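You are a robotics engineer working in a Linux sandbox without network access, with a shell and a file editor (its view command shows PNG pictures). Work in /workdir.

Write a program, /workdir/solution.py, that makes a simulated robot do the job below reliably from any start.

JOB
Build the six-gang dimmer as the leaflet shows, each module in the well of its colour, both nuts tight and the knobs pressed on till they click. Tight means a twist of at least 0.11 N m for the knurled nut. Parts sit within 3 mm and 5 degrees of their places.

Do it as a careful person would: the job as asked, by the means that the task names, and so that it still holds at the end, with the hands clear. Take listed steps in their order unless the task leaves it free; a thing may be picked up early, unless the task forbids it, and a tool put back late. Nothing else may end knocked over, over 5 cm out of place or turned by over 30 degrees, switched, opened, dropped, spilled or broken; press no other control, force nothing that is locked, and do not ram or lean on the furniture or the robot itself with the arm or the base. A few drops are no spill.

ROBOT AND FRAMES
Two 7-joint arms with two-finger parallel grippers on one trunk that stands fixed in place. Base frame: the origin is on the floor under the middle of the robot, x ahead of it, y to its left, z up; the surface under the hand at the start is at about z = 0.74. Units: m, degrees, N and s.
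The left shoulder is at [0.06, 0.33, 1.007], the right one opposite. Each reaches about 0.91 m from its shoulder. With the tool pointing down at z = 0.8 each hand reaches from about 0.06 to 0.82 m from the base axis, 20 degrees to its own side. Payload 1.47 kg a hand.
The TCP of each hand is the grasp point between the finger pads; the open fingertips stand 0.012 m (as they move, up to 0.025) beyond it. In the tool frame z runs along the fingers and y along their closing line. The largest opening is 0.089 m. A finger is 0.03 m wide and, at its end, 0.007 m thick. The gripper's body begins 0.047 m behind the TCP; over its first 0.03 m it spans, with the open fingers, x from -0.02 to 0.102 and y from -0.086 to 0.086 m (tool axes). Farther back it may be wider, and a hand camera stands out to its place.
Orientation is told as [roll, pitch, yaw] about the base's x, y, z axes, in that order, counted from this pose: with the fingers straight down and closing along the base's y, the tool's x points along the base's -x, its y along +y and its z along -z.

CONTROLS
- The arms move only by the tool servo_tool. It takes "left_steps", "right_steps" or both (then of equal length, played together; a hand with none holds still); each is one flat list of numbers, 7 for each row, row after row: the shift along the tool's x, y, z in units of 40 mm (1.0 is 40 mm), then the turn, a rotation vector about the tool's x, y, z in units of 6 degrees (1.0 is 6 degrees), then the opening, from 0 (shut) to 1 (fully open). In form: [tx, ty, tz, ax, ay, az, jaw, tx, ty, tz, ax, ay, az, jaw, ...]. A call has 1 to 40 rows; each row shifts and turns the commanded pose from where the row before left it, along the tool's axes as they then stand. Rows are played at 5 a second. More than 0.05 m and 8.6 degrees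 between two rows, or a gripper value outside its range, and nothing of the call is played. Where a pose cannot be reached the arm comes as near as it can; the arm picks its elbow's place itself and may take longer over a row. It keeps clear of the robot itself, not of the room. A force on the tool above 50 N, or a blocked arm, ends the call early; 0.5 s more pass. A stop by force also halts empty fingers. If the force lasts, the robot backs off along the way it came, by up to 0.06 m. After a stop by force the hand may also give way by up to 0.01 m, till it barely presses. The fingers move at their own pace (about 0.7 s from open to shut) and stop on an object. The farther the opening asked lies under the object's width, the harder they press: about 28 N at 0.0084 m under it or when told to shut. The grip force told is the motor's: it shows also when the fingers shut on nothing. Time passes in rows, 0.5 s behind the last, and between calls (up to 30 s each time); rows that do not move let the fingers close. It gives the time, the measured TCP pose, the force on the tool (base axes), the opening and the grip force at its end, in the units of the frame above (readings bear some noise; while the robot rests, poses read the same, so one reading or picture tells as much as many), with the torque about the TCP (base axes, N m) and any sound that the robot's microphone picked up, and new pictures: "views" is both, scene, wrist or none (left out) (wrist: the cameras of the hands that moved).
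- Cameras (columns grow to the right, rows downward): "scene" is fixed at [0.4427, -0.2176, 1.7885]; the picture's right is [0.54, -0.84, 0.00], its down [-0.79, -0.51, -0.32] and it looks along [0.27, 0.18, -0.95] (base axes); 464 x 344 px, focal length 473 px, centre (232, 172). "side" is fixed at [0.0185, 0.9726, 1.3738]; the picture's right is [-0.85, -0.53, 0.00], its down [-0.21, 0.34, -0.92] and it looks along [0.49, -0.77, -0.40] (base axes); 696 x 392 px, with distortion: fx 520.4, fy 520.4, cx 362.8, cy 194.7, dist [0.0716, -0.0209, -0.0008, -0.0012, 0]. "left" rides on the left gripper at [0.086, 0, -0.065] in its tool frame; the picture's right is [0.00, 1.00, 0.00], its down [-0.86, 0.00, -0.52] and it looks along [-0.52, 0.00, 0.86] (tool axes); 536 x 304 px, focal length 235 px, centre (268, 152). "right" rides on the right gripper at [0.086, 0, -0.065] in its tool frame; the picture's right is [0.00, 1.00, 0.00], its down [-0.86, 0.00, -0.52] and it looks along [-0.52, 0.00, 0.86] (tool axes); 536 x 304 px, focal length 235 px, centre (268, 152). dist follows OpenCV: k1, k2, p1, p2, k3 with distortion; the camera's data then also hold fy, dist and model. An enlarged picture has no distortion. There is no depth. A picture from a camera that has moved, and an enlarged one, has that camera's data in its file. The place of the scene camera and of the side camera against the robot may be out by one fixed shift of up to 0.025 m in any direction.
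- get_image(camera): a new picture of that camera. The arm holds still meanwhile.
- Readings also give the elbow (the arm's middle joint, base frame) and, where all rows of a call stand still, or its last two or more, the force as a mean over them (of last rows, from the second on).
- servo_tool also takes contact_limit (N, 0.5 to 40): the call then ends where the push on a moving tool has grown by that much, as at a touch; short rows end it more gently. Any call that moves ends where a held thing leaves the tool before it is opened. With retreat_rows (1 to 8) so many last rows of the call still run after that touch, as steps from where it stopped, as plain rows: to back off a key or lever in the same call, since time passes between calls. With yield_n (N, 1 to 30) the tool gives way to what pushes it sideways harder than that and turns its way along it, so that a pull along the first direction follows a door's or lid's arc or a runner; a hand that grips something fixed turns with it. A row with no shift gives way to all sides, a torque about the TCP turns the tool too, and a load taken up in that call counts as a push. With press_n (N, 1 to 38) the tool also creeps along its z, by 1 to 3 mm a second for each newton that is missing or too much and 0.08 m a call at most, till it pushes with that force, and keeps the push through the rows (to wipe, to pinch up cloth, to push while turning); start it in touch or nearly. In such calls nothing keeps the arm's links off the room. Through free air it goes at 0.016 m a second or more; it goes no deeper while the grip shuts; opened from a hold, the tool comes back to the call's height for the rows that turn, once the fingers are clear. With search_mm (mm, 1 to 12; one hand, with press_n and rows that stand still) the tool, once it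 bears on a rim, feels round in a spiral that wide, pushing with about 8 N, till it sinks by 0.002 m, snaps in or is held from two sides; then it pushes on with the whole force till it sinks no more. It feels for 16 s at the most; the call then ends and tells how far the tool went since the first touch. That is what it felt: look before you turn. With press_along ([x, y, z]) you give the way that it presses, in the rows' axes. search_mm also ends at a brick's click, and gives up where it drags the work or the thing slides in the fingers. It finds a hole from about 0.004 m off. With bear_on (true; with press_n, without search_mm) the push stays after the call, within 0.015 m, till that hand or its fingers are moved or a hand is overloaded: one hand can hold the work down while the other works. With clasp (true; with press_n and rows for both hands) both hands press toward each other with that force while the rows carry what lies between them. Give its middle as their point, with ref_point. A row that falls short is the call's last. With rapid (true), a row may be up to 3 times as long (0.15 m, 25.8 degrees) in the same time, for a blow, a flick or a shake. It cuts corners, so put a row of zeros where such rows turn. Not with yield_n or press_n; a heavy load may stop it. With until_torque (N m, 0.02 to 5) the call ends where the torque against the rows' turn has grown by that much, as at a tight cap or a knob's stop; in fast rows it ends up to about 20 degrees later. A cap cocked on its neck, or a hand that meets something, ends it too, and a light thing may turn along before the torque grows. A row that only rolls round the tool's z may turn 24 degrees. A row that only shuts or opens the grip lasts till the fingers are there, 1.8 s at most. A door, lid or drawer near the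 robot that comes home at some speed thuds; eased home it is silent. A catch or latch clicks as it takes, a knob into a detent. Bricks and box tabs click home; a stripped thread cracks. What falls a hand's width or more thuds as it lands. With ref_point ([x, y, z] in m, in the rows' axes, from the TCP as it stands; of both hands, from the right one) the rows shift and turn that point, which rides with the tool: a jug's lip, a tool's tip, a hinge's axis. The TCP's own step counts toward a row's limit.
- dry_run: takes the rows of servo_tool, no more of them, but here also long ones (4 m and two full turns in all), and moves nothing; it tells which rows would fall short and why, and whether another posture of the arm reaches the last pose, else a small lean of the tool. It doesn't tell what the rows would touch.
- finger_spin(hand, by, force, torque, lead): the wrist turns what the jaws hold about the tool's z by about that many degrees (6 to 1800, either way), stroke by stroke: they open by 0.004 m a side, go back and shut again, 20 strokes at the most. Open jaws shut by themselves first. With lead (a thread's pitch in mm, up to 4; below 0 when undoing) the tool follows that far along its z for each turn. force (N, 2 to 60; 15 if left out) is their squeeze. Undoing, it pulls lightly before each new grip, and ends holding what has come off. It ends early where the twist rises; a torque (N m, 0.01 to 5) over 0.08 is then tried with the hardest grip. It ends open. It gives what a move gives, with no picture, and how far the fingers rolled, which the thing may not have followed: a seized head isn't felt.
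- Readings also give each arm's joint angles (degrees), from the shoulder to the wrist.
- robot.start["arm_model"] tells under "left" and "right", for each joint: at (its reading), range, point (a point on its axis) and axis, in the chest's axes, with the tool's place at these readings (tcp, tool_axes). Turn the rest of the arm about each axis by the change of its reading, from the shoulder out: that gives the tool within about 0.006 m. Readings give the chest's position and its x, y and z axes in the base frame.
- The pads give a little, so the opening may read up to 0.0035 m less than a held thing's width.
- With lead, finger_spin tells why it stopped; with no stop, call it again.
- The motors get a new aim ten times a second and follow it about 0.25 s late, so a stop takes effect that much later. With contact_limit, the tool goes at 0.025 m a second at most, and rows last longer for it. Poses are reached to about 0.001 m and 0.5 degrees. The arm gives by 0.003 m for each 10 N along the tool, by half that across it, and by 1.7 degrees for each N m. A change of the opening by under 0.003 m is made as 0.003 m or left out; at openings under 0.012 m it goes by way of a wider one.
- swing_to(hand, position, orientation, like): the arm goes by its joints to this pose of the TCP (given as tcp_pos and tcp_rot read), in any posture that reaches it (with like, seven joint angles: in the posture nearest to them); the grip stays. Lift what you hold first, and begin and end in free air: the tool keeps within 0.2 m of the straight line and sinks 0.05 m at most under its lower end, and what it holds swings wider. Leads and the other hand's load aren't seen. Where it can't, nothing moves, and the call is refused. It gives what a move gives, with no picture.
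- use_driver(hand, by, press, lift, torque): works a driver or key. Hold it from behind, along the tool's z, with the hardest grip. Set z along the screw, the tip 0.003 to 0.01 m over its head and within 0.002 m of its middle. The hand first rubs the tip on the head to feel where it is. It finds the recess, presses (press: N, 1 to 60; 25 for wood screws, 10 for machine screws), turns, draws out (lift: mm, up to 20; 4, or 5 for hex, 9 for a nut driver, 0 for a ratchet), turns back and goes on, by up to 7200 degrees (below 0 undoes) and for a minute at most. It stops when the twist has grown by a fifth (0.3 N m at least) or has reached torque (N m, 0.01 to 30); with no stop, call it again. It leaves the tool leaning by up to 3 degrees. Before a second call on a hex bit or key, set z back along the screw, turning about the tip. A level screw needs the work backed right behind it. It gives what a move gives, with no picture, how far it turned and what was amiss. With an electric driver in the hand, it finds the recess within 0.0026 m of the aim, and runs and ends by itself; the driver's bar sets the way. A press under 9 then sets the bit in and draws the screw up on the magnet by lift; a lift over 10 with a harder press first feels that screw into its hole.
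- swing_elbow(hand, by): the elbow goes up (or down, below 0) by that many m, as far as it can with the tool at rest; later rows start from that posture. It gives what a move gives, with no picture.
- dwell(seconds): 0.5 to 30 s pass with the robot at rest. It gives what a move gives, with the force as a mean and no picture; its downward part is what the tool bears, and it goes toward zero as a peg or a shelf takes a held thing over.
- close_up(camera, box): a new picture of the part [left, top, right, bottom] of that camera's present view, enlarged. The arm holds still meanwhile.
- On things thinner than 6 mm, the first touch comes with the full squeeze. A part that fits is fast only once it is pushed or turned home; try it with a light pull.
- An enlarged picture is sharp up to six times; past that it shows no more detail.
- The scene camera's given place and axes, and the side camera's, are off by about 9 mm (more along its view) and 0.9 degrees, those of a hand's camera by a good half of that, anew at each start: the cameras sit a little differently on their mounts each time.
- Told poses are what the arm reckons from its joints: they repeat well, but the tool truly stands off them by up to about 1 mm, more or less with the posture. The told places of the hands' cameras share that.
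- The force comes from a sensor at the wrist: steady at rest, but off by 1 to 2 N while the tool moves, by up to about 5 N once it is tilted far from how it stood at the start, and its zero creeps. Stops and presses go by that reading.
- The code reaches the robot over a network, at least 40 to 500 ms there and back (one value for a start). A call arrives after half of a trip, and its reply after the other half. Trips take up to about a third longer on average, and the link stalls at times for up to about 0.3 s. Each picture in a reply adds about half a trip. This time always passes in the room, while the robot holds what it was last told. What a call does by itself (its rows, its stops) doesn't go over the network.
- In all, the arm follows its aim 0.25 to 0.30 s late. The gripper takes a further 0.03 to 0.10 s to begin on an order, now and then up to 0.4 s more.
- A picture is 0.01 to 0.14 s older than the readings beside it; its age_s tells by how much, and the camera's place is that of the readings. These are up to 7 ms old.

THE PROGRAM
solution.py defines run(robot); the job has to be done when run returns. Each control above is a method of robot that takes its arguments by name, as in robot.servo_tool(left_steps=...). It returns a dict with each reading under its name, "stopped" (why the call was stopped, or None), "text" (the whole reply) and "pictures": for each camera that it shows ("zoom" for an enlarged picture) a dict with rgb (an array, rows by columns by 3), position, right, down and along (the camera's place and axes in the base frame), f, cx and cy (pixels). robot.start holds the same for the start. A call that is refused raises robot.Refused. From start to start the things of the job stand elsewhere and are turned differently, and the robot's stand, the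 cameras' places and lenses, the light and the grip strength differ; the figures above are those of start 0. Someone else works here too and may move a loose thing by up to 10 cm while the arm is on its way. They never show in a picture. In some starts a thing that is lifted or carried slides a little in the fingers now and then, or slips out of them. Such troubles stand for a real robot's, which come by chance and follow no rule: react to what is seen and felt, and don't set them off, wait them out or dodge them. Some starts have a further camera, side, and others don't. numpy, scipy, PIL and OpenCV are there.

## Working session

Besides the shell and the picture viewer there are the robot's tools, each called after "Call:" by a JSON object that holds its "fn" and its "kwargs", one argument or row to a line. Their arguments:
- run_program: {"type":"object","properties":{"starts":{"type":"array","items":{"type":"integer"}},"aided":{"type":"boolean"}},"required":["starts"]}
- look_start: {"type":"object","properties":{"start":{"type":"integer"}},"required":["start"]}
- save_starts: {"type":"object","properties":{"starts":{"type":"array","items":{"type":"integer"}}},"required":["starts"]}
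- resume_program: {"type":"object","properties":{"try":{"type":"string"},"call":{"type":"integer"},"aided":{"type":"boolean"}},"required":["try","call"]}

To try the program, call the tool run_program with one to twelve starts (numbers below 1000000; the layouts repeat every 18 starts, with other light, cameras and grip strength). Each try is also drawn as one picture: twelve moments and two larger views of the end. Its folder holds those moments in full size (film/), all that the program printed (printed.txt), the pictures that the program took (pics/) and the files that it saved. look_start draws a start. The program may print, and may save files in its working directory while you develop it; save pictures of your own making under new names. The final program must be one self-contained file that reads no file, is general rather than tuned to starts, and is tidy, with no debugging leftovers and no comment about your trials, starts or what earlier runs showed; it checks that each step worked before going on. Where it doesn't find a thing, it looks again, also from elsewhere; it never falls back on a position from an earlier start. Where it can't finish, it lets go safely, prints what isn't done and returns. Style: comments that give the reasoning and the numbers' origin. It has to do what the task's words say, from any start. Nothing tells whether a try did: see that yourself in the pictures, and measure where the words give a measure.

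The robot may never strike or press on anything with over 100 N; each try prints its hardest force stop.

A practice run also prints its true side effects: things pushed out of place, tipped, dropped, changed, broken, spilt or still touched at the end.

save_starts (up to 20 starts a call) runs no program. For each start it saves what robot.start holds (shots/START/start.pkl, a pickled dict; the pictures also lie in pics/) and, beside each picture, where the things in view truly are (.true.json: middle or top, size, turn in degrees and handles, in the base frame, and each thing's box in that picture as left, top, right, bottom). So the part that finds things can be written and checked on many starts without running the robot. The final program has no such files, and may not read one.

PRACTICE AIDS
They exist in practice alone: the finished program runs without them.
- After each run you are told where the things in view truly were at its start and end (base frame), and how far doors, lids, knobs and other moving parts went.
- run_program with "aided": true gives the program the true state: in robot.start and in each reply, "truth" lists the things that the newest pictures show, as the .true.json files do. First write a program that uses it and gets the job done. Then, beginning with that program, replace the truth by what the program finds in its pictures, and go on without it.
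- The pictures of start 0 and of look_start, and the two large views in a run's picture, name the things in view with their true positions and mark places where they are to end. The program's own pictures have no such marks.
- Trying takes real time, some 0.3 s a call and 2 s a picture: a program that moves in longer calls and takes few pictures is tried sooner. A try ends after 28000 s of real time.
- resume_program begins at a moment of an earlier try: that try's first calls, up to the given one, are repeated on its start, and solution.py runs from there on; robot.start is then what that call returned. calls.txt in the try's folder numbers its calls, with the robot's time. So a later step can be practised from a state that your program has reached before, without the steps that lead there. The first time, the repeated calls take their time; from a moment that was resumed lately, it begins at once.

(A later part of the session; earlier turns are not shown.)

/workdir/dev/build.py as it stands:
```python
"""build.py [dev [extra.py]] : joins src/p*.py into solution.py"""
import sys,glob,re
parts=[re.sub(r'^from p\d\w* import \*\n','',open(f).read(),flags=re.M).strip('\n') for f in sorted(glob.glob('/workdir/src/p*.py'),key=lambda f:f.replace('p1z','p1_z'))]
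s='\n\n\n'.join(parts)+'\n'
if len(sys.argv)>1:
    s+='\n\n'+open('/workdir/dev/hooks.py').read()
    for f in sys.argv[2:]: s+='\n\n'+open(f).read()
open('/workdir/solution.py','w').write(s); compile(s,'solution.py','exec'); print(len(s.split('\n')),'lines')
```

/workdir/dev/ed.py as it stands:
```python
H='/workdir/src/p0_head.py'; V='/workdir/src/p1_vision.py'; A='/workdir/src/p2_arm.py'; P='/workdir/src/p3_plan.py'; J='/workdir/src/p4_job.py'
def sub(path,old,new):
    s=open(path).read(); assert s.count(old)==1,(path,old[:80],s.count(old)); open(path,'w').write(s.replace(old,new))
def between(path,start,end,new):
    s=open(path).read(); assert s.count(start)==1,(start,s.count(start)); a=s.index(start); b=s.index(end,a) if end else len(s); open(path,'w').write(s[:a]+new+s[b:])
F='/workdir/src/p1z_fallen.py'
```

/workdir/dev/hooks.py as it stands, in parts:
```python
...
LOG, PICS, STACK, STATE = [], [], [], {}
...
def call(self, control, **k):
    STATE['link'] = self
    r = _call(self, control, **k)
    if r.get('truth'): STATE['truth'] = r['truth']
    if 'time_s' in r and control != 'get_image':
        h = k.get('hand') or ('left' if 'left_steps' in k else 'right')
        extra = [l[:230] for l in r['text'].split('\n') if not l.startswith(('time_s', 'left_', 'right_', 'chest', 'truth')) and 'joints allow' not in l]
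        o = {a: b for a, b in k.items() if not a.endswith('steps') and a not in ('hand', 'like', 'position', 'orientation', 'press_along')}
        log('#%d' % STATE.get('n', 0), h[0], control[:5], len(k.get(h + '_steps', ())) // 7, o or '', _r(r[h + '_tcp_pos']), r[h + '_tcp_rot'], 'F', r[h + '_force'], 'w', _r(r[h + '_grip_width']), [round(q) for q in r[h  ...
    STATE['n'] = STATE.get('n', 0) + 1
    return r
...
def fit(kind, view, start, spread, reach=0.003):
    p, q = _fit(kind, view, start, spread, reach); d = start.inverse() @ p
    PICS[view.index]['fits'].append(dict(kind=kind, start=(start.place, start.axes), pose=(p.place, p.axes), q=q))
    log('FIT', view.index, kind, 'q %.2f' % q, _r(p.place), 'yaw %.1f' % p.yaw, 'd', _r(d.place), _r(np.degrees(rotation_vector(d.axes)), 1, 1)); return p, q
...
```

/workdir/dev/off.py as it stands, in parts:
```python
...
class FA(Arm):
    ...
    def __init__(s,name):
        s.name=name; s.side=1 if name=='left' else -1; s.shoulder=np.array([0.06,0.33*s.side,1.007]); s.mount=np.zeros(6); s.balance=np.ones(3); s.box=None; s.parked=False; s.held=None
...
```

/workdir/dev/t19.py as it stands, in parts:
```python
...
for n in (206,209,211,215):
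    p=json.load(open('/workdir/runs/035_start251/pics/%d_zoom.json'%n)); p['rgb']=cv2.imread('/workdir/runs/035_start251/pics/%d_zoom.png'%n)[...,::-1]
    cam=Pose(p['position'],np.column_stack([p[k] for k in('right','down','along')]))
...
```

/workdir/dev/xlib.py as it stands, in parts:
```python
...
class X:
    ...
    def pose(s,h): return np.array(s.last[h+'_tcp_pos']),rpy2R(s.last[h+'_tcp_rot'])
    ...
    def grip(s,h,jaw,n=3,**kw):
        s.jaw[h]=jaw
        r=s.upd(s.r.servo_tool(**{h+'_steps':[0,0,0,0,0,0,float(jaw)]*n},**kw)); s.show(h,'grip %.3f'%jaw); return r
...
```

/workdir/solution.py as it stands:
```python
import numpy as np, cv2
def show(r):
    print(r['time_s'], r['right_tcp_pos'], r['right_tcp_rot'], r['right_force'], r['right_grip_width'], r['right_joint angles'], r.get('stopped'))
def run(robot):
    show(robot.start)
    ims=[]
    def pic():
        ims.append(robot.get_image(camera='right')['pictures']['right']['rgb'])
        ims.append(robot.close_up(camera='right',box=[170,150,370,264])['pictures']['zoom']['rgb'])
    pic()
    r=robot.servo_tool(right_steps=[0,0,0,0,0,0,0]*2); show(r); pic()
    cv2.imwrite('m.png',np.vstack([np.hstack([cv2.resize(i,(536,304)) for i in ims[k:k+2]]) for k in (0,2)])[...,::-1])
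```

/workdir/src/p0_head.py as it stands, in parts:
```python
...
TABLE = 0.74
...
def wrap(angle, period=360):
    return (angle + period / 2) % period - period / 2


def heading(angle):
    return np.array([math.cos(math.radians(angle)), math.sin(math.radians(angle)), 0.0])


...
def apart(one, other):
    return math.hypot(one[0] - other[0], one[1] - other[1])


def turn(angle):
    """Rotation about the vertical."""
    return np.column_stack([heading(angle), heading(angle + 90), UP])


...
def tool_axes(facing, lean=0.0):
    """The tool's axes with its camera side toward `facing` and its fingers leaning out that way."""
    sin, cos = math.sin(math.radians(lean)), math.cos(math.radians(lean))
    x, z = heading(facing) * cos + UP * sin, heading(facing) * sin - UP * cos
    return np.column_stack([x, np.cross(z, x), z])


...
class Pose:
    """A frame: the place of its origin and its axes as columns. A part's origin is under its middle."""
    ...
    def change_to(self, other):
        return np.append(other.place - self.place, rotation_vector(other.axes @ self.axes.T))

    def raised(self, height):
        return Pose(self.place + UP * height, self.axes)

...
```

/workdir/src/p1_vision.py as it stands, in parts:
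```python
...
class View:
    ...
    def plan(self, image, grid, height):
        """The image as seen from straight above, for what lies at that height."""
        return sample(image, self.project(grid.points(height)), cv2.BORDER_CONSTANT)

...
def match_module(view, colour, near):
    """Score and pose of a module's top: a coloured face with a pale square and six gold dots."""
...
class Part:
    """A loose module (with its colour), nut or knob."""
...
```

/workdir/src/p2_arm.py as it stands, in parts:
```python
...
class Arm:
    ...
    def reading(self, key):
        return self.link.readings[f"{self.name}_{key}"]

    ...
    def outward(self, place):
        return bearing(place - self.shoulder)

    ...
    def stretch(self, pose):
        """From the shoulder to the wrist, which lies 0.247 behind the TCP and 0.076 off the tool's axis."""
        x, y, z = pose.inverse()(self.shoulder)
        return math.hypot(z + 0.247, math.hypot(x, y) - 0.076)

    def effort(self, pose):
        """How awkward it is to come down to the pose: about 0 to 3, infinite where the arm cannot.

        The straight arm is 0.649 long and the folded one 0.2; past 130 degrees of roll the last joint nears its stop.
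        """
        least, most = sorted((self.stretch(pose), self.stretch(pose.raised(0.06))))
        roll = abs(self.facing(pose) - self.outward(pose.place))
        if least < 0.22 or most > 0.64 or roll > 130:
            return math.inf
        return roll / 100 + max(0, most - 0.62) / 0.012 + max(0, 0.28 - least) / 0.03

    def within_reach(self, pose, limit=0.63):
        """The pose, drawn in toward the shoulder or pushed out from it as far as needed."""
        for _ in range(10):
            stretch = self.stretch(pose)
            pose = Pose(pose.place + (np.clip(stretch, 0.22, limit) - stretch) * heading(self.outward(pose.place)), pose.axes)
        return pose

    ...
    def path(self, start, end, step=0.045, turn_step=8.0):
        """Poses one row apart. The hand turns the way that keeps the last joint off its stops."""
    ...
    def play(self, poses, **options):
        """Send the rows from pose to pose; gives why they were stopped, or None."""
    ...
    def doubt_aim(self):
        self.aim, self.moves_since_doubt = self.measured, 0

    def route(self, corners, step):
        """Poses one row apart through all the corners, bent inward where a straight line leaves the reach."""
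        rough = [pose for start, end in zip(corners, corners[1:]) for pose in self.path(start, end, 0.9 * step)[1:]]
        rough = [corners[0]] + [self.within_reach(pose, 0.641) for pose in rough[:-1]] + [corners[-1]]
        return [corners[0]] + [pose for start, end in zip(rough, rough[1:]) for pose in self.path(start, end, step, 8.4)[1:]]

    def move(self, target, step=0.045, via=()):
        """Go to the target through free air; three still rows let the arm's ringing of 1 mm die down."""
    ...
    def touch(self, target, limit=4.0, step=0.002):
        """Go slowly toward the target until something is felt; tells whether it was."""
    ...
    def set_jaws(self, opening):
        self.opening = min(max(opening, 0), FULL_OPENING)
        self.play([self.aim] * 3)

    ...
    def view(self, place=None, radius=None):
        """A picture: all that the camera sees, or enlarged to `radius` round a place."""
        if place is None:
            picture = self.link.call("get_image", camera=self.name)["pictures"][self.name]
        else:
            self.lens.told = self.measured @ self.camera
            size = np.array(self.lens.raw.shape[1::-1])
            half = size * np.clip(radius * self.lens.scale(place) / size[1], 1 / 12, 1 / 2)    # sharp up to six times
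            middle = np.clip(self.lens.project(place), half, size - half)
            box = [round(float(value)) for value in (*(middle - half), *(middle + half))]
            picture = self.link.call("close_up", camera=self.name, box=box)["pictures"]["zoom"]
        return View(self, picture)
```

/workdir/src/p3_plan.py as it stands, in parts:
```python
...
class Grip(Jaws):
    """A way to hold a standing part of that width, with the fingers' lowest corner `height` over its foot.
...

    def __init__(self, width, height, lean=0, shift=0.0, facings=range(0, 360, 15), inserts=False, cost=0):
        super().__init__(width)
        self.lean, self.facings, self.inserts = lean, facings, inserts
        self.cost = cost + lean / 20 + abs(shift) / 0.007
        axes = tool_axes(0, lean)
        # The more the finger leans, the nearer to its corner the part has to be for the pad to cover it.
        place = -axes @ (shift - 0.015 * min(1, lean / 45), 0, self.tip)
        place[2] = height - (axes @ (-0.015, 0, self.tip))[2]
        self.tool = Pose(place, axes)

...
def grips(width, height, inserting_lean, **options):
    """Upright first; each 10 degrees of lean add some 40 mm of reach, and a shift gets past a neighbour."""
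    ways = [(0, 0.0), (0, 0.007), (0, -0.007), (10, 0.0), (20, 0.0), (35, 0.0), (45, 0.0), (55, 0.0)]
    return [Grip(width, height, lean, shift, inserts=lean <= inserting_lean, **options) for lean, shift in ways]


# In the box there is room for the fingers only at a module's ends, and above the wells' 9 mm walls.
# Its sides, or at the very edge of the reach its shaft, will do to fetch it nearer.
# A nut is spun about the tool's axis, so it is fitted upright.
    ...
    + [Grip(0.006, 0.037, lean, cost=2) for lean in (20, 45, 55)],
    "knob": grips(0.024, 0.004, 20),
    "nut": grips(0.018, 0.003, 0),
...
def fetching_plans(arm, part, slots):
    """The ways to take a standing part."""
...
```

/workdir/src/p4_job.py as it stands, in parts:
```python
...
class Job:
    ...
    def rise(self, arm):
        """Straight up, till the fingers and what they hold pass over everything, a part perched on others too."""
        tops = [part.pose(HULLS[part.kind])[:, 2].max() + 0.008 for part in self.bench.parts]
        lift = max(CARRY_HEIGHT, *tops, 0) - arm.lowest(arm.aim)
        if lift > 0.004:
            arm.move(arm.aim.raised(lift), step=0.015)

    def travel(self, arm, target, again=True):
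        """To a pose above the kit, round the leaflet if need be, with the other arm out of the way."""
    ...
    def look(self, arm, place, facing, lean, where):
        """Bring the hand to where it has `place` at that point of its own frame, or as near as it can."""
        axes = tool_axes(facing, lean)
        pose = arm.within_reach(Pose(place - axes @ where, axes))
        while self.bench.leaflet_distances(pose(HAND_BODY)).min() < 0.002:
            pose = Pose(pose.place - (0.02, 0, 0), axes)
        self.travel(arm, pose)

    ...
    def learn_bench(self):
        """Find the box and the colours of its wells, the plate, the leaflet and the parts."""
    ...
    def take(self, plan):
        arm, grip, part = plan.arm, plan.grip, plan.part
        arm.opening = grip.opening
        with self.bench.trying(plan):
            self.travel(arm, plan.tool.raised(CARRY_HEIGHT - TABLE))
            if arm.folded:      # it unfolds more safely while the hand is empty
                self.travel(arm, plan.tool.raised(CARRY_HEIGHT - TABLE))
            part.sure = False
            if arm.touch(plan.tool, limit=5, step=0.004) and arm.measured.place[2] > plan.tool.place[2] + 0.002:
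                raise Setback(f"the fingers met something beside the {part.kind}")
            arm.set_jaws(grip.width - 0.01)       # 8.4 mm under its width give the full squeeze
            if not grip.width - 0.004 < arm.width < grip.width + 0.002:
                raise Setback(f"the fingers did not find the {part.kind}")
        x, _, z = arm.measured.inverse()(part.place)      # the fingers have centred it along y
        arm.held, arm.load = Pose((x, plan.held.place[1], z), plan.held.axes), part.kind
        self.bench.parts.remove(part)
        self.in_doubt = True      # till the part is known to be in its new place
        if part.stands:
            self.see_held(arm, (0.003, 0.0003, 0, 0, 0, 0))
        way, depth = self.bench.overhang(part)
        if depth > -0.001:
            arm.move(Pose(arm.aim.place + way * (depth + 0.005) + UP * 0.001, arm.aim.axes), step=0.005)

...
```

Call:
{"fn": "resume_program", "kwargs": {
  "try": "runs/039_start3602",
  "call": 221
}}

```text
start 3602: the program ran to its end; ended at 405 s after 5 calls; force stops 0; side effects: dim module5 is still touched; picture: runs/040_start3602/film.png
truly, at the start (base frame, m): dimmer module middle [0.463, -0.088, 0.762], turned -123.0 degrees; dimmer module middle [0.684, -0.334, 0.762], turned -167.0 degrees; dimmer module middle [0.758, -0.25, 0.762], turned -60.0 degrees; dimmer module middle [0.618, 0.038, 0.762], turned 62.0 degrees; dimmer module middle [0.554, 0.007, 0.762], turned -20.0 degrees; dimmer module middle [0.912, -0.525, 0.762], turned -158.0 degrees; faceplate middle [0.692, 0.184, 0.775], turned -108.0 degrees; knurled nut middle [0.624, -0.196, 0.747], turned 76.0 degrees; knurled nut middle [0.805, -0.055, 0.747], turned 78.0 degrees; dimmer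 knob middle [0.733, -0.434, 0.748], turned -132.0 degrees; dimmer knob middle [0.532, -0.329, 0.748], turned -11.0 degrees; dimmer knob middle [0.513, -0.379, 0.748], turned -46.0 degrees; dimmer knob middle [0.76, -0.167, 0.748], turned 0.0 degrees; dimmer knob middle [0.796, -0.004, 0.748], turned -149.0 degrees; dimmer knob middle [0.529, 0.172, 0.748], turned 12.0 degrees; plate rest middle [0.692, 0.184, 0.758], turned -108.0 degrees
truly, at the end (base frame, m): dimmer module middle [0.63, -0.044, 0.766], turned -90.0 degrees; dimmer module middle [0.69, -0.08, 0.766], turned -90.0 degrees; dimmer module middle [0.69, -0.044, 0.766], turned 90.0 degrees; dimmer module middle [0.63, -0.116, 0.766], turned 90.0 degrees; dimmer module middle [0.63, -0.08, 0.766], turned -90.0 degrees; dimmer module middle [0.913, -0.525, 0.763], turned -164.0 degrees; faceplate middle [0.692, 0.184, 0.775], turned -108.0 degrees; knurled nut middle [0.624, -0.196, 0.747], turned 76.0 degrees; knurled nut middle [0.805, -0.055, 0.747], turned 78.0 degrees; dimmer knob middle [0.733, -0.434, 0.748], turned -132.0 degrees; dimmer knob middle [0.532, -0.329, 0.748], turned -11.0 degrees; dimmer knob middle [0.513, -0.379, 0.748], turned -46.0 degrees; dimmer knob middle [0.76, -0.16, 0.748], turned 6.0 degrees; dimmer knob middle [0.796, -0.004, 0.748], turned -149.0 degrees; dimmer knob middle [0.529, 0.172, 0.748], turned 12.0 degrees
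402.8 [0.8989, -0.5233, 0.8044] [0.3, 54.7, 171.6] [-0.2, -0.3, 0.5] 0.0179 [-13.2, 75.3, 5.0, 50.6, 24.4, -0.5, -30.4] None
404.4 [0.899, -0.5233, 0.8049] [0.3, 54.7, 171.6] [-0.4, -0.3, 0.9] 0.0052 [-13.2, 75.2, 5.0, 50.7, 24.4, -0.5, -30.4] None
```

```bash
cd /workdir; cp runs/040_start3602/m.png /tmp/m.png; python dev/build.py; sed -n '/def take/,/def release/p' src/p4_job.py | head -22
```

```text
1880 lines
    def take_stock(self):
        """Find out anew where everything is."""
        bench = self.bench
        self.check_slots(self.open_slots(self.stage()))
        views = self.survey()
        if not self.plate_fitted:
            heights = [REST_HEIGHT] if bench.plate_on_rest else TABLE + np.arange(0.006, 0.07, 0.008)
            score, plate = max((detect_plate(views, height) for height in heights), key=lambda found: found[0])
            if score > 0.4:
                bench.place_plate(plate)
        bench.recount(views)
        # The wide views do not show what lies on or close by the box and the rest, nor all that rolls about.
        # Last come the plate's edges, under which a part can hide.
        areas = [bench.fixtures["box"].place, bench.fixtures["rest"].place]
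        areas += [self.mishap] * bool(self.mishap.any() and min(apart(area, self.mishap) for area in areas) > 0.06)
        edges = bench.fixtures["plate"](np.array(ROUND[::6]) * PLATE_SIZE / 2)
        self.leads = [np.append(area[:2], TABLE + 0.03) for group in (edges, areas)
                      for area in sorted(group, key=lambda area: -apart(area, self.mishap))]
        self.in_doubt = False

    def search(self):
        """Look for the missing parts: closely at something that may be one, or else over the next area."""
```

View /tmp/m.png

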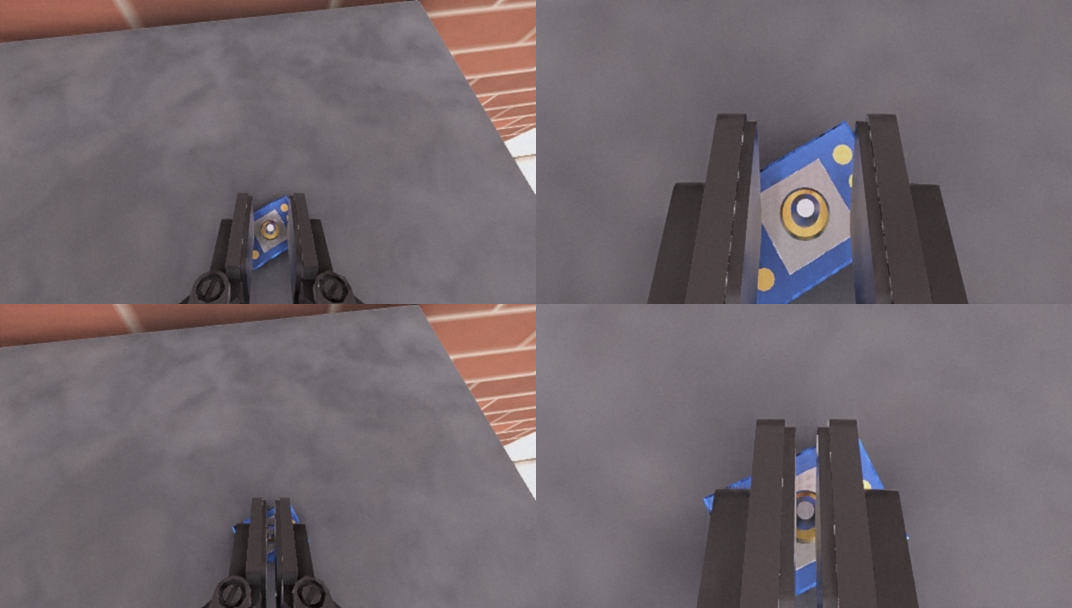

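```bash
cd /workdir; cat > dev/x3.py <<'E'
STATE['limit']=9000
def main(job):
    b=job.bench; job.learn_bench(); arm=job.arms[1]
    # reach
    arm.opening=0.018
    f=-20; h=heading(f)
    for lean,df in ((55,0),(55,20),(45,0)):
        job.travel(arm,Pose(np.append((arm.shoulder+h*0.80)[:2],0.83),tool_axes(f+df,lean)))
        row=[]
        for r in np.arange(0.85,0.9,0.005):
            t=Pose(np.append((arm.shoulder+h*r)[:2],0.83),tool_axes(f+df,lean))
            if arm.stretch(t)>0.657: break
            s=arm.play(arm.path(arm.aim,t)+[t]*3); arm.aim=t; e=t.change_to(arm.measured)
            row.append('%.0f:%.1f/%.1f/%.1f j4 %.0f%s'%(arm.stretch(t)*1e3,e[:3]@h*1e3,e[2]*1e3,np.degrees(np.linalg.norm(e[3:])),arm.reading('joint angles')[3],' S' if s else ''))
        print(lean,df,' | '.join(row)); arm.doubt_aim()
        job.travel(arm,Pose(np.append((arm.shoulder+h*0.78)[:2],0.85),tool_axes(f,lean)))
    part=min((p for p in b.parts if p.kind=='module'),key=lambda p:apart(p.place,(0.76,-0.25)))
    home=np.array([0.74,-0.28,TABLE])
    def see():
        arm.opening=0.05
        job.look(arm,part.place,arm.outward(part.place),35,(0.02,0,0.12)); v=arm.view(part.place+UP*0.015,0.05)
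        p,q=max((fit('module',v,s,(0.005,0.005,0,0,0,0.1),0.005) for s in (part.pose,match_module(v,part.colour,part.place)[1])),key=lambda f:f[1])
        old=part.pose; part.pose=p; return q,p.place-old.place,wrap(p.yaw-old.yaw,180)
    def trial(name,grip,facing,deeper,room=0.012):
        tool=grip.at(part.place+heading(facing)*deeper,facing); arm.opening=grip.width+room
        job.travel(arm,tool.raised(0.066)); t=arm.touch(tool,limit=5,step=0.004); e=tool.change_to(arm.measured)[:3]
        arm.set_jaws(grip.width-0.01); w=arm.width
        d=np.clip(home-part.place,-0.02,0.02)
        arm.move(arm.aim.raised(0.04),step=0.015); arm.move(Pose(arm.aim.place+(-0.1,0,0),arm.aim.axes)); arm.move(Pose(tool.place+d+UP*0.04,tool.axes)); w2=arm.width
        arm.touch(Pose(tool.place+d+UP*0.001,tool.axes),step=0.004); arm.set_jaws(grip.width+room); job.rise(arm)
        if w2>max(0.002,grip.width-0.006): part.pose=Pose(part.place+d,part.pose.axes)
        q,m,y=see()
        print(name,'deeper %.0f (err %.1f z %.1f)'%(deeper*1e3,e@heading(facing)*1e3,e[2]*1e3),'touch' if t else '','w %.1f>%.1f'%(w*1e3,w2*1e3),'q %.2f moved %.1f %.1f yaw %.0f'%(q,m[0]*1e3,m[1]*1e3,y))
        return q>0.7
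    see()
    def along(off):
        ya=[part.pose.yaw+k*90 for k in range(4)]; k=min(range(4),key=lambda k:abs(wrap(ya[k]-arm.outward(part.place))))
        a=wrap(ya[k]); return (0.038,0.027)[k%2],a+off*np.sign(wrap(arm.outward(part.place)-a))
    for height,shift,off in ((0.006,0.02,0),(0.006,0.03,0),(0.006,0.02,15),(0.006,0.03,15),(0.006,0.03,25),(0.012,0.03,15),(0.006,0.036,15)):
        w,fa=along(off)
        if not trial('body %.3f h %.3f s %.3f off %d'%(w,height,shift,off),Grip(w,height,55,shift),fa,0,0.024): return
    for deeper in (0.008,0.006,0.004,0.002,0,-0.001,-0.002,-0.003,-0.004):
        if not trial('shaft',Grip(0.006,0.037,55),arm.outward(part.place),deeper): return
E
python dev/build.py dev dev/x3.py
```

```text
2010 lines
```

Call:
{"fn": "run_program", "kwargs": {
  "starts": [3602]
}}

```text
start 3602: the program ran to its end; ended at 524 s after 289 calls; force stops 0; side effects: none; picture: runs/041_start3602/film.png
truly, at the start (base frame, m): dimmer module middle [0.463, -0.088, 0.762], turned -123.0 degrees; dimmer module middle [0.684, -0.334, 0.762], turned -167.0 degrees; dimmer module middle [0.758, -0.25, 0.762], turned -60.0 degrees; dimmer module middle [0.618, 0.038, 0.762], turned 62.0 degrees; dimmer module middle [0.554, 0.007, 0.762], turned -20.0 degrees; dimmer module middle [0.912, -0.525, 0.762], turned -158.0 degrees; faceplate middle [0.692, 0.184, 0.775], turned -108.0 degrees; knurled nut middle [0.624, -0.196, 0.747], turned 76.0 degrees; knurled nut middle [0.805, -0.055, 0.747], turned 78.0 degrees; dimmer knob middle [0.733, -0.434, 0.748], turned -132.0 degrees; dimmer knob middle [0.532, -0.329, 0.748], turned -11.0 degrees; dimmer knob middle [0.513, -0.379, 0.748], turned -46.0 degrees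; dimmer knob middle [0.76, -0.167, 0.748], turned 0.0 degrees; dimmer knob middle [0.796, -0.004, 0.748], turned -149.0 degrees; dimmer knob middle [0.529, 0.172, 0.748], turned 12.0 degrees; plate rest middle [0.692, 0.184, 0.758], turned -108.0 degrees
truly, at the end (base frame, m): dimmer module middle [0.463, -0.088, 0.762], turned -123.0 degrees; dimmer module middle [0.684, -0.336, 0.762], turned -166.0 degrees; dimmer module middle [0.777, -0.278, 0.762], turned -91.0 degrees; dimmer module middle [0.618, 0.038, 0.762], turned 62.0 degrees; dimmer module middle [0.554, 0.007, 0.762], turned -20.0 degrees; dimmer module middle [0.912, -0.525, 0.762], turned -158.0 degrees; faceplate middle [0.692, 0.184, 0.775], turned -108.0 degrees; knurled nut middle [0.624, -0.196, 0.747], turned 76.0 degrees; knurled nut middle [0.805, -0.055, 0.747], turned 78.0 degrees; dimmer knob middle [0.733, -0.434, 0.748], turned -132.0 degrees; dimmer knob middle [0.532, -0.329, 0.748], turned -11.0 degrees; dimmer knob middle [0.513, -0.379, 0.748], turned -46.0 degrees; dimmer knob middle [0.76, -0.167, 0.748], turned 0.0 degrees; dimmer knob middle [0.796, -0.004, 0.748], turned -149.0 degrees; dimmer knob middle [0.529, 0.172, 0.748], turned 12.0 degrees; leaflet middle [0.971, 0.023, 0.873], turned -95.0 degrees
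55 0 612:-0.2/-0.6/0.1 j4 61 | 617:-0.0/-0.2/0.1 j4 58 | 622:-0.2/0.0/0.1 j4 55 | 627:0.0/0.3/0.1 j4 52 | 632:-0.1/0.0/0.1 j4 48 | 637:0.1/-0.4/0.1 j4 44 | 642:0.2/-0.2/0.1 j4 39 | 646:0.3/-0.3/0.1 j4 32 | 651:-2.1/0.4/0.2 j4 21 | 656:-7.1/0.4/0.2 j4 22
55 20 618:-0.2/-0.6/0.1 j4 59 | 623:-0.4/-0.2/0.1 j4 56 | 628:-0.6/0.3/0.1 j4 53 | 633:-0.3/-0.3/0.1 j4 49 | 638:-0.8/0.2/0.1 j4 45 | 643:-0.3/0.0/0.1 j4 39 | 648:0.3/0.1/0.1 j4 30 | 653:-3.9/0.3/0.1 j4 19
45 0 624:0.2/-0.2/0.2 j4 55 | 629:-0.5/0.0/0.2 j4 52 | 634:-0.4/0.1/0.2 j4 48 | 639:-0.3/0.1/0.2 j4 43 | 644:-0.1/0.3/0.2 j4 38 | 649:-0.5/0.2/0.2 j4 29 | 654:-5.1/-0.2/0.2 j4 20
body 0.027 h 0.006 s 0.020 off 0 deeper 0 (err 0.5 z -0.2)  w 26.8>26.8 q 1.00 moved -0.3 0.5 yaw 0
body 0.027 h 0.006 s 0.030 off 0 deeper 0 (err -0.5 z -0.6)  w 26.8>26.8 q 1.00 moved -0.4 -0.6 yaw 0
body 0.027 h 0.006 s 0.020 off 15 deeper 0 (err -0.8 z 0.0)  w 27.3>27.3 q 1.00 moved 2.8 0.8 yaw -15
body 0.027 h 0.006 s 0.030 off 15 deeper 0 (err -1.0 z 0.1)  w 27.6>27.6 q 1.00 moved 4.1 0.1 yaw -12
body 0.027 h 0.006 s 0.030 off 25 deeper 0 (err -0.9 z -0.1)  w 28.9>28.9 q 1.00 moved 5.3 -0.2 yaw 13
body 0.027 h 0.012 s 0.030 off 15 deeper 0 (err -1.4 z 0.0)  w 28.3>28.3 q 1.00 moved 1.0 2.1 yaw -3
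body 0.027 h 0.006 s 0.036 off 15 deeper 0 (err -1.6 z -0.4)  w 28.9>28.9 q 1.00 moved 1.4 1.7 yaw -3
shaft deeper 8 (err -1.2 z 0.2)  w 5.7>5.7 q 1.00 moved 0.9 0.1 yaw 0
shaft deeper 6 (err -0.8 z 0.0)  w 5.7>5.7 q 1.00 moved 0.2 -0.8 yaw -0
shaft deeper 4 (err -1.2 z 0.0)  w 6.0>6.0 q 1.00 moved 0.3 -0.0 yaw 1
shaft deeper 2 (err -1.2 z -0.4)  w 6.0>6.0 q 1.00 moved -0.4 -1.0 yaw 1
shaft deeper 0 (err -1.1 z 0.5)  w 0.0>0.0 q 0.99 moved 20.1 2.7 yaw -5
shaft deeper -1 (err -1.3 z 0.0)  w 0.0>0.0 q 1.00 moved 6.9 0.7 yaw -3
shaft deeper -2 (err -1.2 z -0.5)  w 0.0>0.0 q 1.00 moved 2.5 -0.6 yaw -5
shaft deeper -3 (err -1.1 z -0.5)  w 0.0>0.0 q 1.00 moved 5.2 0.3 yaw 0
shaft deeper -4 (err -0.8 z 0.3)  w 0.0>0.0 q 1.00 moved 2.0 -1.3 yaw 1
t=524 cpu=23 pics=45
```

```bash
cd /workdir/dev; cat > e15.py <<'E'
from ed import *
sub(P,'''inserts=False, cost=0):
        super().__init__(width)''','''inserts=False, cost=0, room=0.012):
        super().__init__(width, room)''')
sub(P,'''        # The more the finger leans, the nearer to its corner the part has to be for the pad to cover it.
        place = -axes @ (shift - 0.015 * min(1, lean / 45), 0, self.tip)''','''        # For the pad to cover the part, the finger's corner is at its middle with 45 degrees of lean, and past it with more.
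        place = -axes @ (shift - 0.015 * lean / 45, 0, self.tip)''')
between(P,'''# Its sides, or at the very edge''','''    "knob": grips(0.024''','''# Its sides will do to fetch it nearer. At the edge of the reach so will its shaft, which the jaws squeeze out
# unless their corners are well past it, or its near end, which they turn straight if it is 15 degrees askew.
# A nut is spun about the tool's axis, so it is fitted upright.
GRIPS = {
    "module": grips(0.038, 0.016, 20, facings=(0, 180)) + grips(0.027, 0.016, -1, facings=(90, 270))
    + [Grip(0.006, 0.037, lean, -0.005, cost=3) for lean in (20, 45, 55)]
    + [Grip(width, 0.006, 55, 0.033, (side + askew, side + askew + 180), cost=abs(askew) / 15, room=0.022)
       for width, side in ((0.038, 0), (0.027, 90)) for askew in (-15, 0, 15)],
''')
sub(A,"most > 0.64 or","most > 0.646 or")
sub(A,"self.within_reach(pose, 0.641)","self.within_reach(pose, 0.647)")
sub(J,'''            if not grip.width - 0.004 < arm.width < grip.width + 0.002:''','''            # One that is only to be moved may sit askew.
            if not -0.004 < arm.width - grip.width < (0.002 if plan.slot else 0.007):''')
E
python e15.py; cat > t33.py <<'E'
from off import *
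arm=FA('right')
for kind in GRIPS:
  for yaw in (range(0,91,15) if kind=='module' else [0]):
    row=[]
    for r in (0.80,0.83,0.85,0.86,0.87,0.875,0.88,0.885,0.89,0.895,0.9,0.905,0.91):
        part=Part(kind,Pose(np.append((arm.shoulder+heading(-13)*r)[:2],TABLE),turn(yaw-13)))
        ps=[(p.cost+arm.effort(p.tool),p) for p in fetching_plans(arm,part,[])]; c,p=min(ps,key=lambda x:x[0])
        row.append('%.0f:'%(r*1e3)+('-' if c==math.inf else '%.0f/%d%s/%.0f'%(p.grip.width*1e3,p.lean,'p'*(p.grip.opening-p.grip.width>0.02),arm.stretch(p.tool)*1e3)))
    print(kind,yaw,' '.join(row))
E
python t33.py; grep -n "lean / 45" ../src/*.py
```

```text
module 0 800:38/35/595 830:38/35/625 850:38/45/624 860:38/55/622 870:38/55/632 875:38/55/637 880:38/55/642 885:38/55p/630 890:38/55p/635 895:38/55p/640 900:38/55p/645 905:- 910:-
module 15 800:38/35/600 830:38/45/608 850:38/55/615 860:38/55/625 870:38/55/635 875:38/55/639 880:38/55/644 885:6/55/644 890:38/55p/639 895:38/55p/643 900:38/55p/645 905:- 910:-
module 30 800:38/35/613 830:38/45/622 850:38/55/628 860:38/55/638 870:6/55/630 875:6/55/635 880:6/55/639 885:6/55/644 890:38/55p/639 895:38/55p/643 900:- 905:- 910:-
module 45 800:38/45/619 830:27/55/637 850:6/45/624 860:6/55/620 870:6/55/630 875:6/55/635 880:6/55/639 885:6/55/644 890:- 895:- 900:- 905:- 910:-
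module 60 800:27/35/612 830:27/45/622 850:27/55/628 860:27/55/638 870:6/55/630 875:6/55/635 880:6/55/639 885:6/55/644 890:27/55p/638 895:27/55p/643 900:- 905:- 910:-
module 75 800:27/35/599 830:27/45/608 850:27/55/614 860:27/55/624 870:27/55/634 875:27/55/639 880:27/55/644 885:6/55/644 890:27/55p/638 895:27/55p/643 900:27/55p/644 905:- 910:-
module 90 800:27/35/595 830:27/35/625 850:27/45/623 860:27/55/621 870:27/55/631 875:27/55/636 880:27/55/641 885:27/55/646 890:27/55p/635 895:27/55p/639 900:27/55p/644 905:- 910:-
knob 0 800:24/35/596 830:24/35/626 850:24/45/625 860:24/55/624 870:24/55/634 875:24/55/639 880:24/55/644 885:- 890:- 895:- 900:- 905:- 910:-
nut 0 800:18/35/596 830:18/35/626 850:18/45/625 860:18/55/624 870:18/55/634 875:18/55/639 880:18/55/644 885:- 890:- 895:- 900:- 905:- 910:-
../src/p3_plan.py:36:        place = -axes @ (shift - 0.015 * lean / 45, 0, self.tip)
../src/p4_job.py:329:        tool = Grip(0, 0, lean, shift=0.015 * (lean / 45 - 1) * (lean > 0)).at(place, facing)
```

```bash
cd /workdir/dev; cat > at.py <<'E'
"""at.py RUN:t:before:after ... : pictures round a moment of a plain run"""
import sys,glob,re,cv2,numpy as np,json
rows=[]
for spec in sys.argv[1:]:
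    run,t,nb,na=spec.split(':'); d='/workdir/runs/'+run
    T=[float(l.split()[1]) for l in open(d+'/calls.txt') if l.split()[-1] in('get_image','close_up')]
    fs=[f for f in sorted(glob.glob(d+'/pics/*.png'),key=lambda f:int(re.findall(r'/(\d+)_[a-z]+\.png',f)[0])) if '/000_' not in f]
    assert len(fs)==len(T),(len(fs),len(T))
    k=int(np.searchsorted(T,float(t)))
    for i in range(max(0,k-int(nb)),min(len(T),k+int(na))):
        im=cv2.resize(cv2.imread(fs[i]),(400,227)); cv2.putText(im,'%s %.0f'%(run[9:],T[i]),(5,16),0,0.55,(0,255,255) if i<k else (0,128,255),2); rows.append(im)
while len(rows)%4: rows.append(rows[0]*0)
cv2.imwrite('/tmp/m.png',np.vstack([np.hstack(rows[i:i+4]) for i in range(0,len(rows),4)]))
E
python at.py 039_start306:158:2:2 039_start1801:299.5:2:2 039_start1801:932:2:2 039_start54006:865:2:2 039_start90007:124:2:2 039_start180008:953:2:2 039_start900011:942:2:2
```

```text
(no output)
```

View /tmp/m.png

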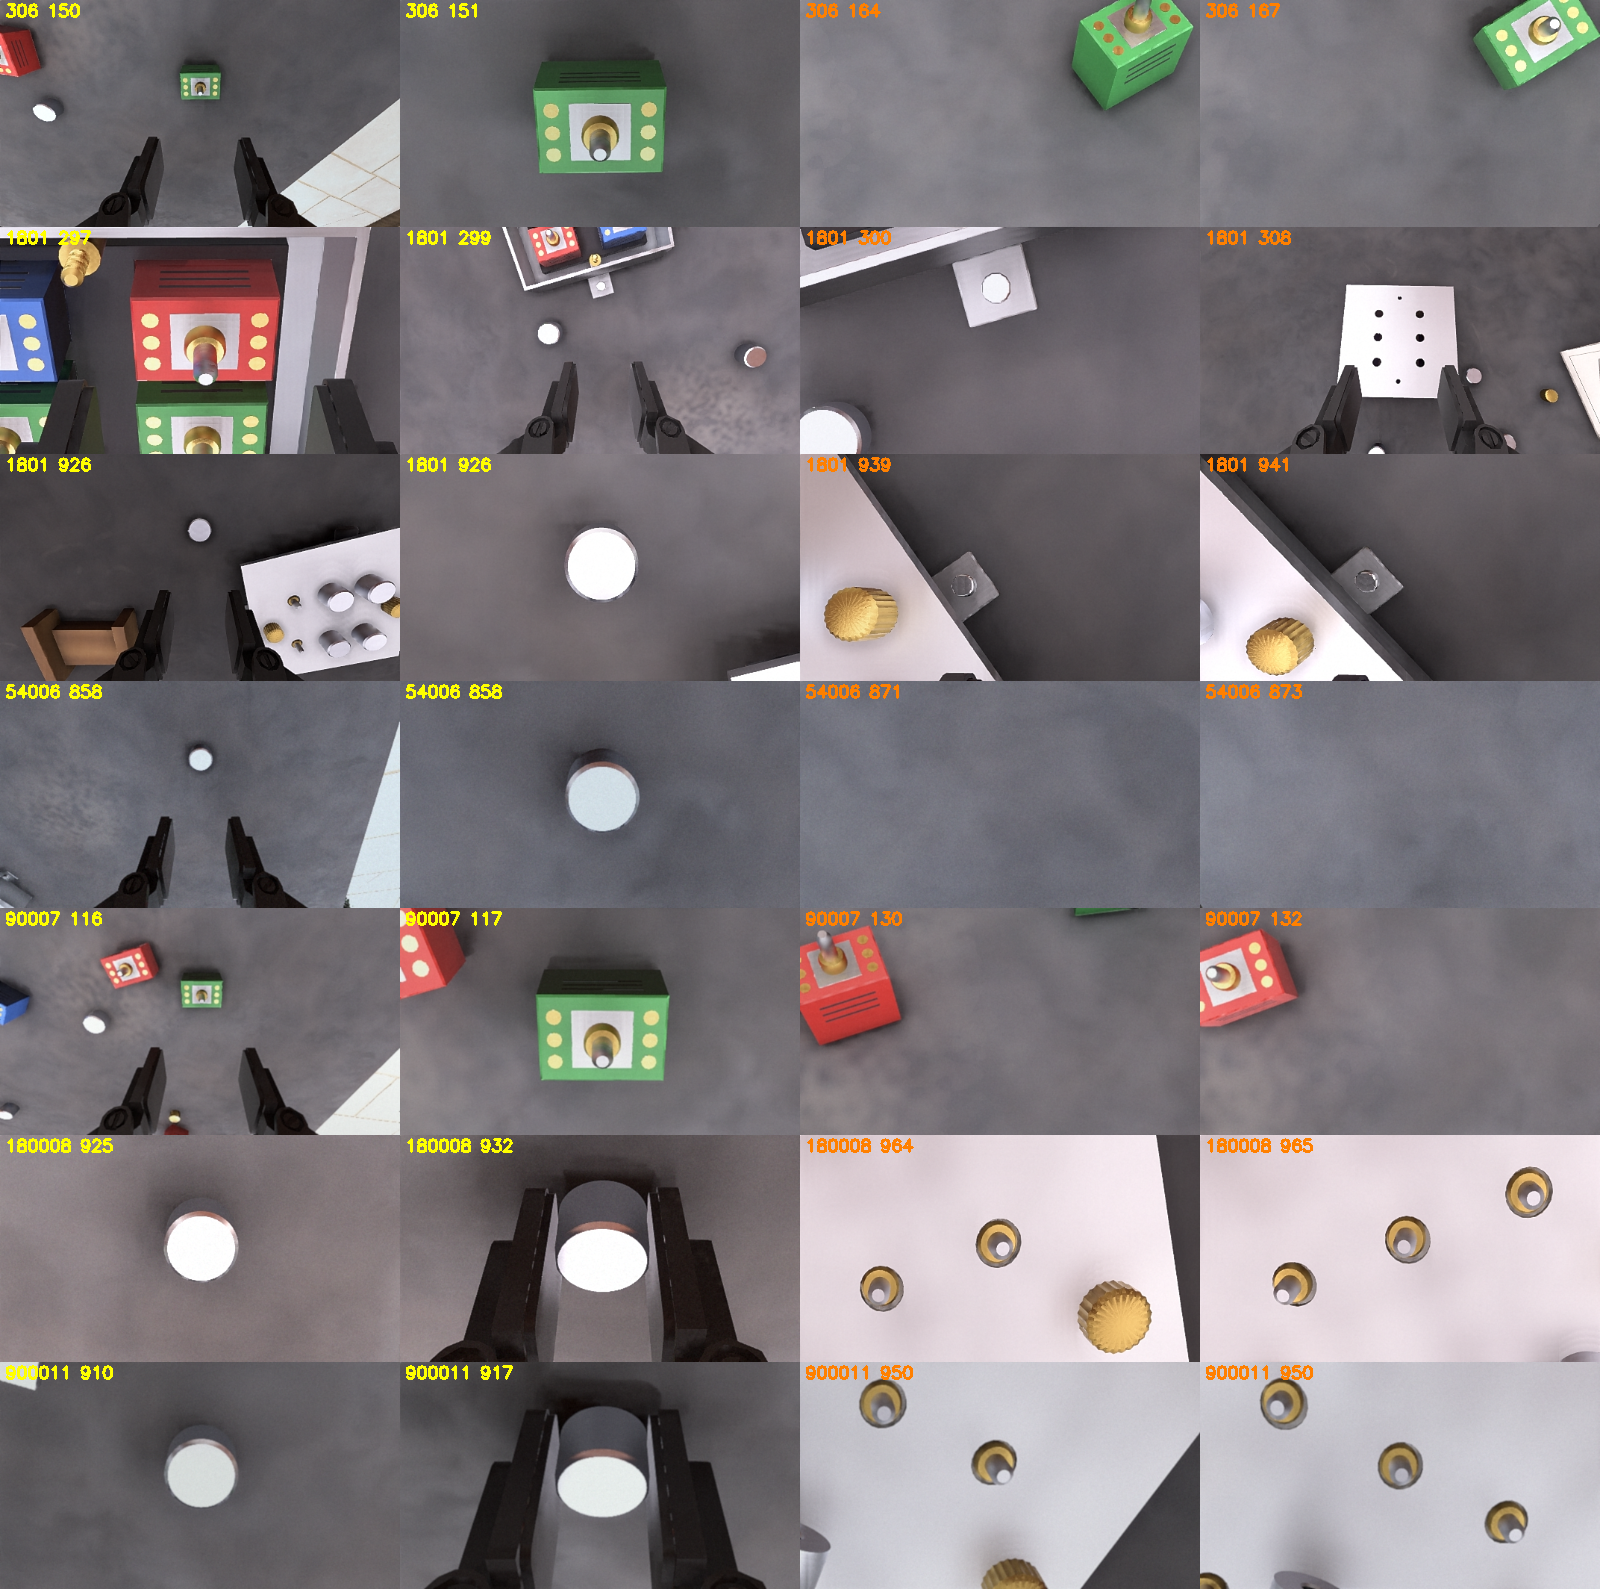

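```bash
cd /workdir && ls && wc -l src/* && python dev/build.py && wc -l solution.py && diff solution.py dev/solution_039.py | head -150
```

```text
dev
pics
runs
shots
solution.py
src
src_old_028
src_old_036
src_old_037b
start0
  167 src/p0_head.py
  386 src/p1_vision.py
  220 src/p1z_fallen.py
  236 src/p2_arm.py
  287 src/p3_plan.py
  589 src/p4_job.py
 1885 total
1884 lines
1883 solution.py
863c863
<         if least < 0.22 or most > 0.646 or roll > 130:
---
>         if least < 0.22 or most > 0.64 or roll > 130:
912c912
<         rough = [corners[0]] + [self.within_reach(pose, 0.647) for pose in rough[:-1]] + [corners[-1]]
---
>         rough = [corners[0]] + [self.within_reach(pose, 0.641) for pose in rough[:-1]] + [corners[-1]]
1037,1038c1037,1038
<     def __init__(self, width, height, lean=0, shift=0.0, facings=range(0, 360, 15), inserts=False, cost=0, room=0.012):
<         super().__init__(width, room)
---
>     def __init__(self, width, height, lean=0, shift=0.0, facings=range(0, 360, 15), inserts=False, cost=0):
>         super().__init__(width)
1042,1043c1042,1043
<         # For the pad to cover the part, the finger's corner is at its middle with 45 degrees of lean, and past it with more.
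<         place = -axes @ (shift - 0.015 * lean / 45, 0, self.tip)
---
>         # The more the finger leans, the nearer to its corner the part has to be for the pad to cover it.
>         place = -axes @ (shift - 0.015 * min(1, lean / 45), 0, self.tip)
1058,1059c1058
< # Its sides will do to fetch it nearer. At the edge of the reach so will its shaft, which the jaws squeeze out
< # unless their corners are well past it, or its near end, which they turn straight if it is 15 degrees askew.
---
> # Its sides, or at the very edge of the reach its shaft, will do to fetch it nearer.
1063,1065c1062
<     + [Grip(0.006, 0.037, lean, -0.005, cost=3) for lean in (20, 45, 55)]
<     + [Grip(width, 0.006, 55, 0.033, (side + askew, side + askew + 180), cost=abs(askew) / 15, room=0.022)
<        for width, side in ((0.038, 0), (0.027, 90)) for askew in (-15, 0, 15)],
---
>     + [Grip(0.006, 0.037, lean, cost=2) for lean in (20, 45, 55)],
1554,1555c1551
<             # One that is only to be moved may sit askew.
<             if not -0.004 < arm.width - grip.width < (0.002 if plan.slot else 0.007):
---
>             if not grip.width - 0.004 < arm.width < grip.width + 0.002:
```

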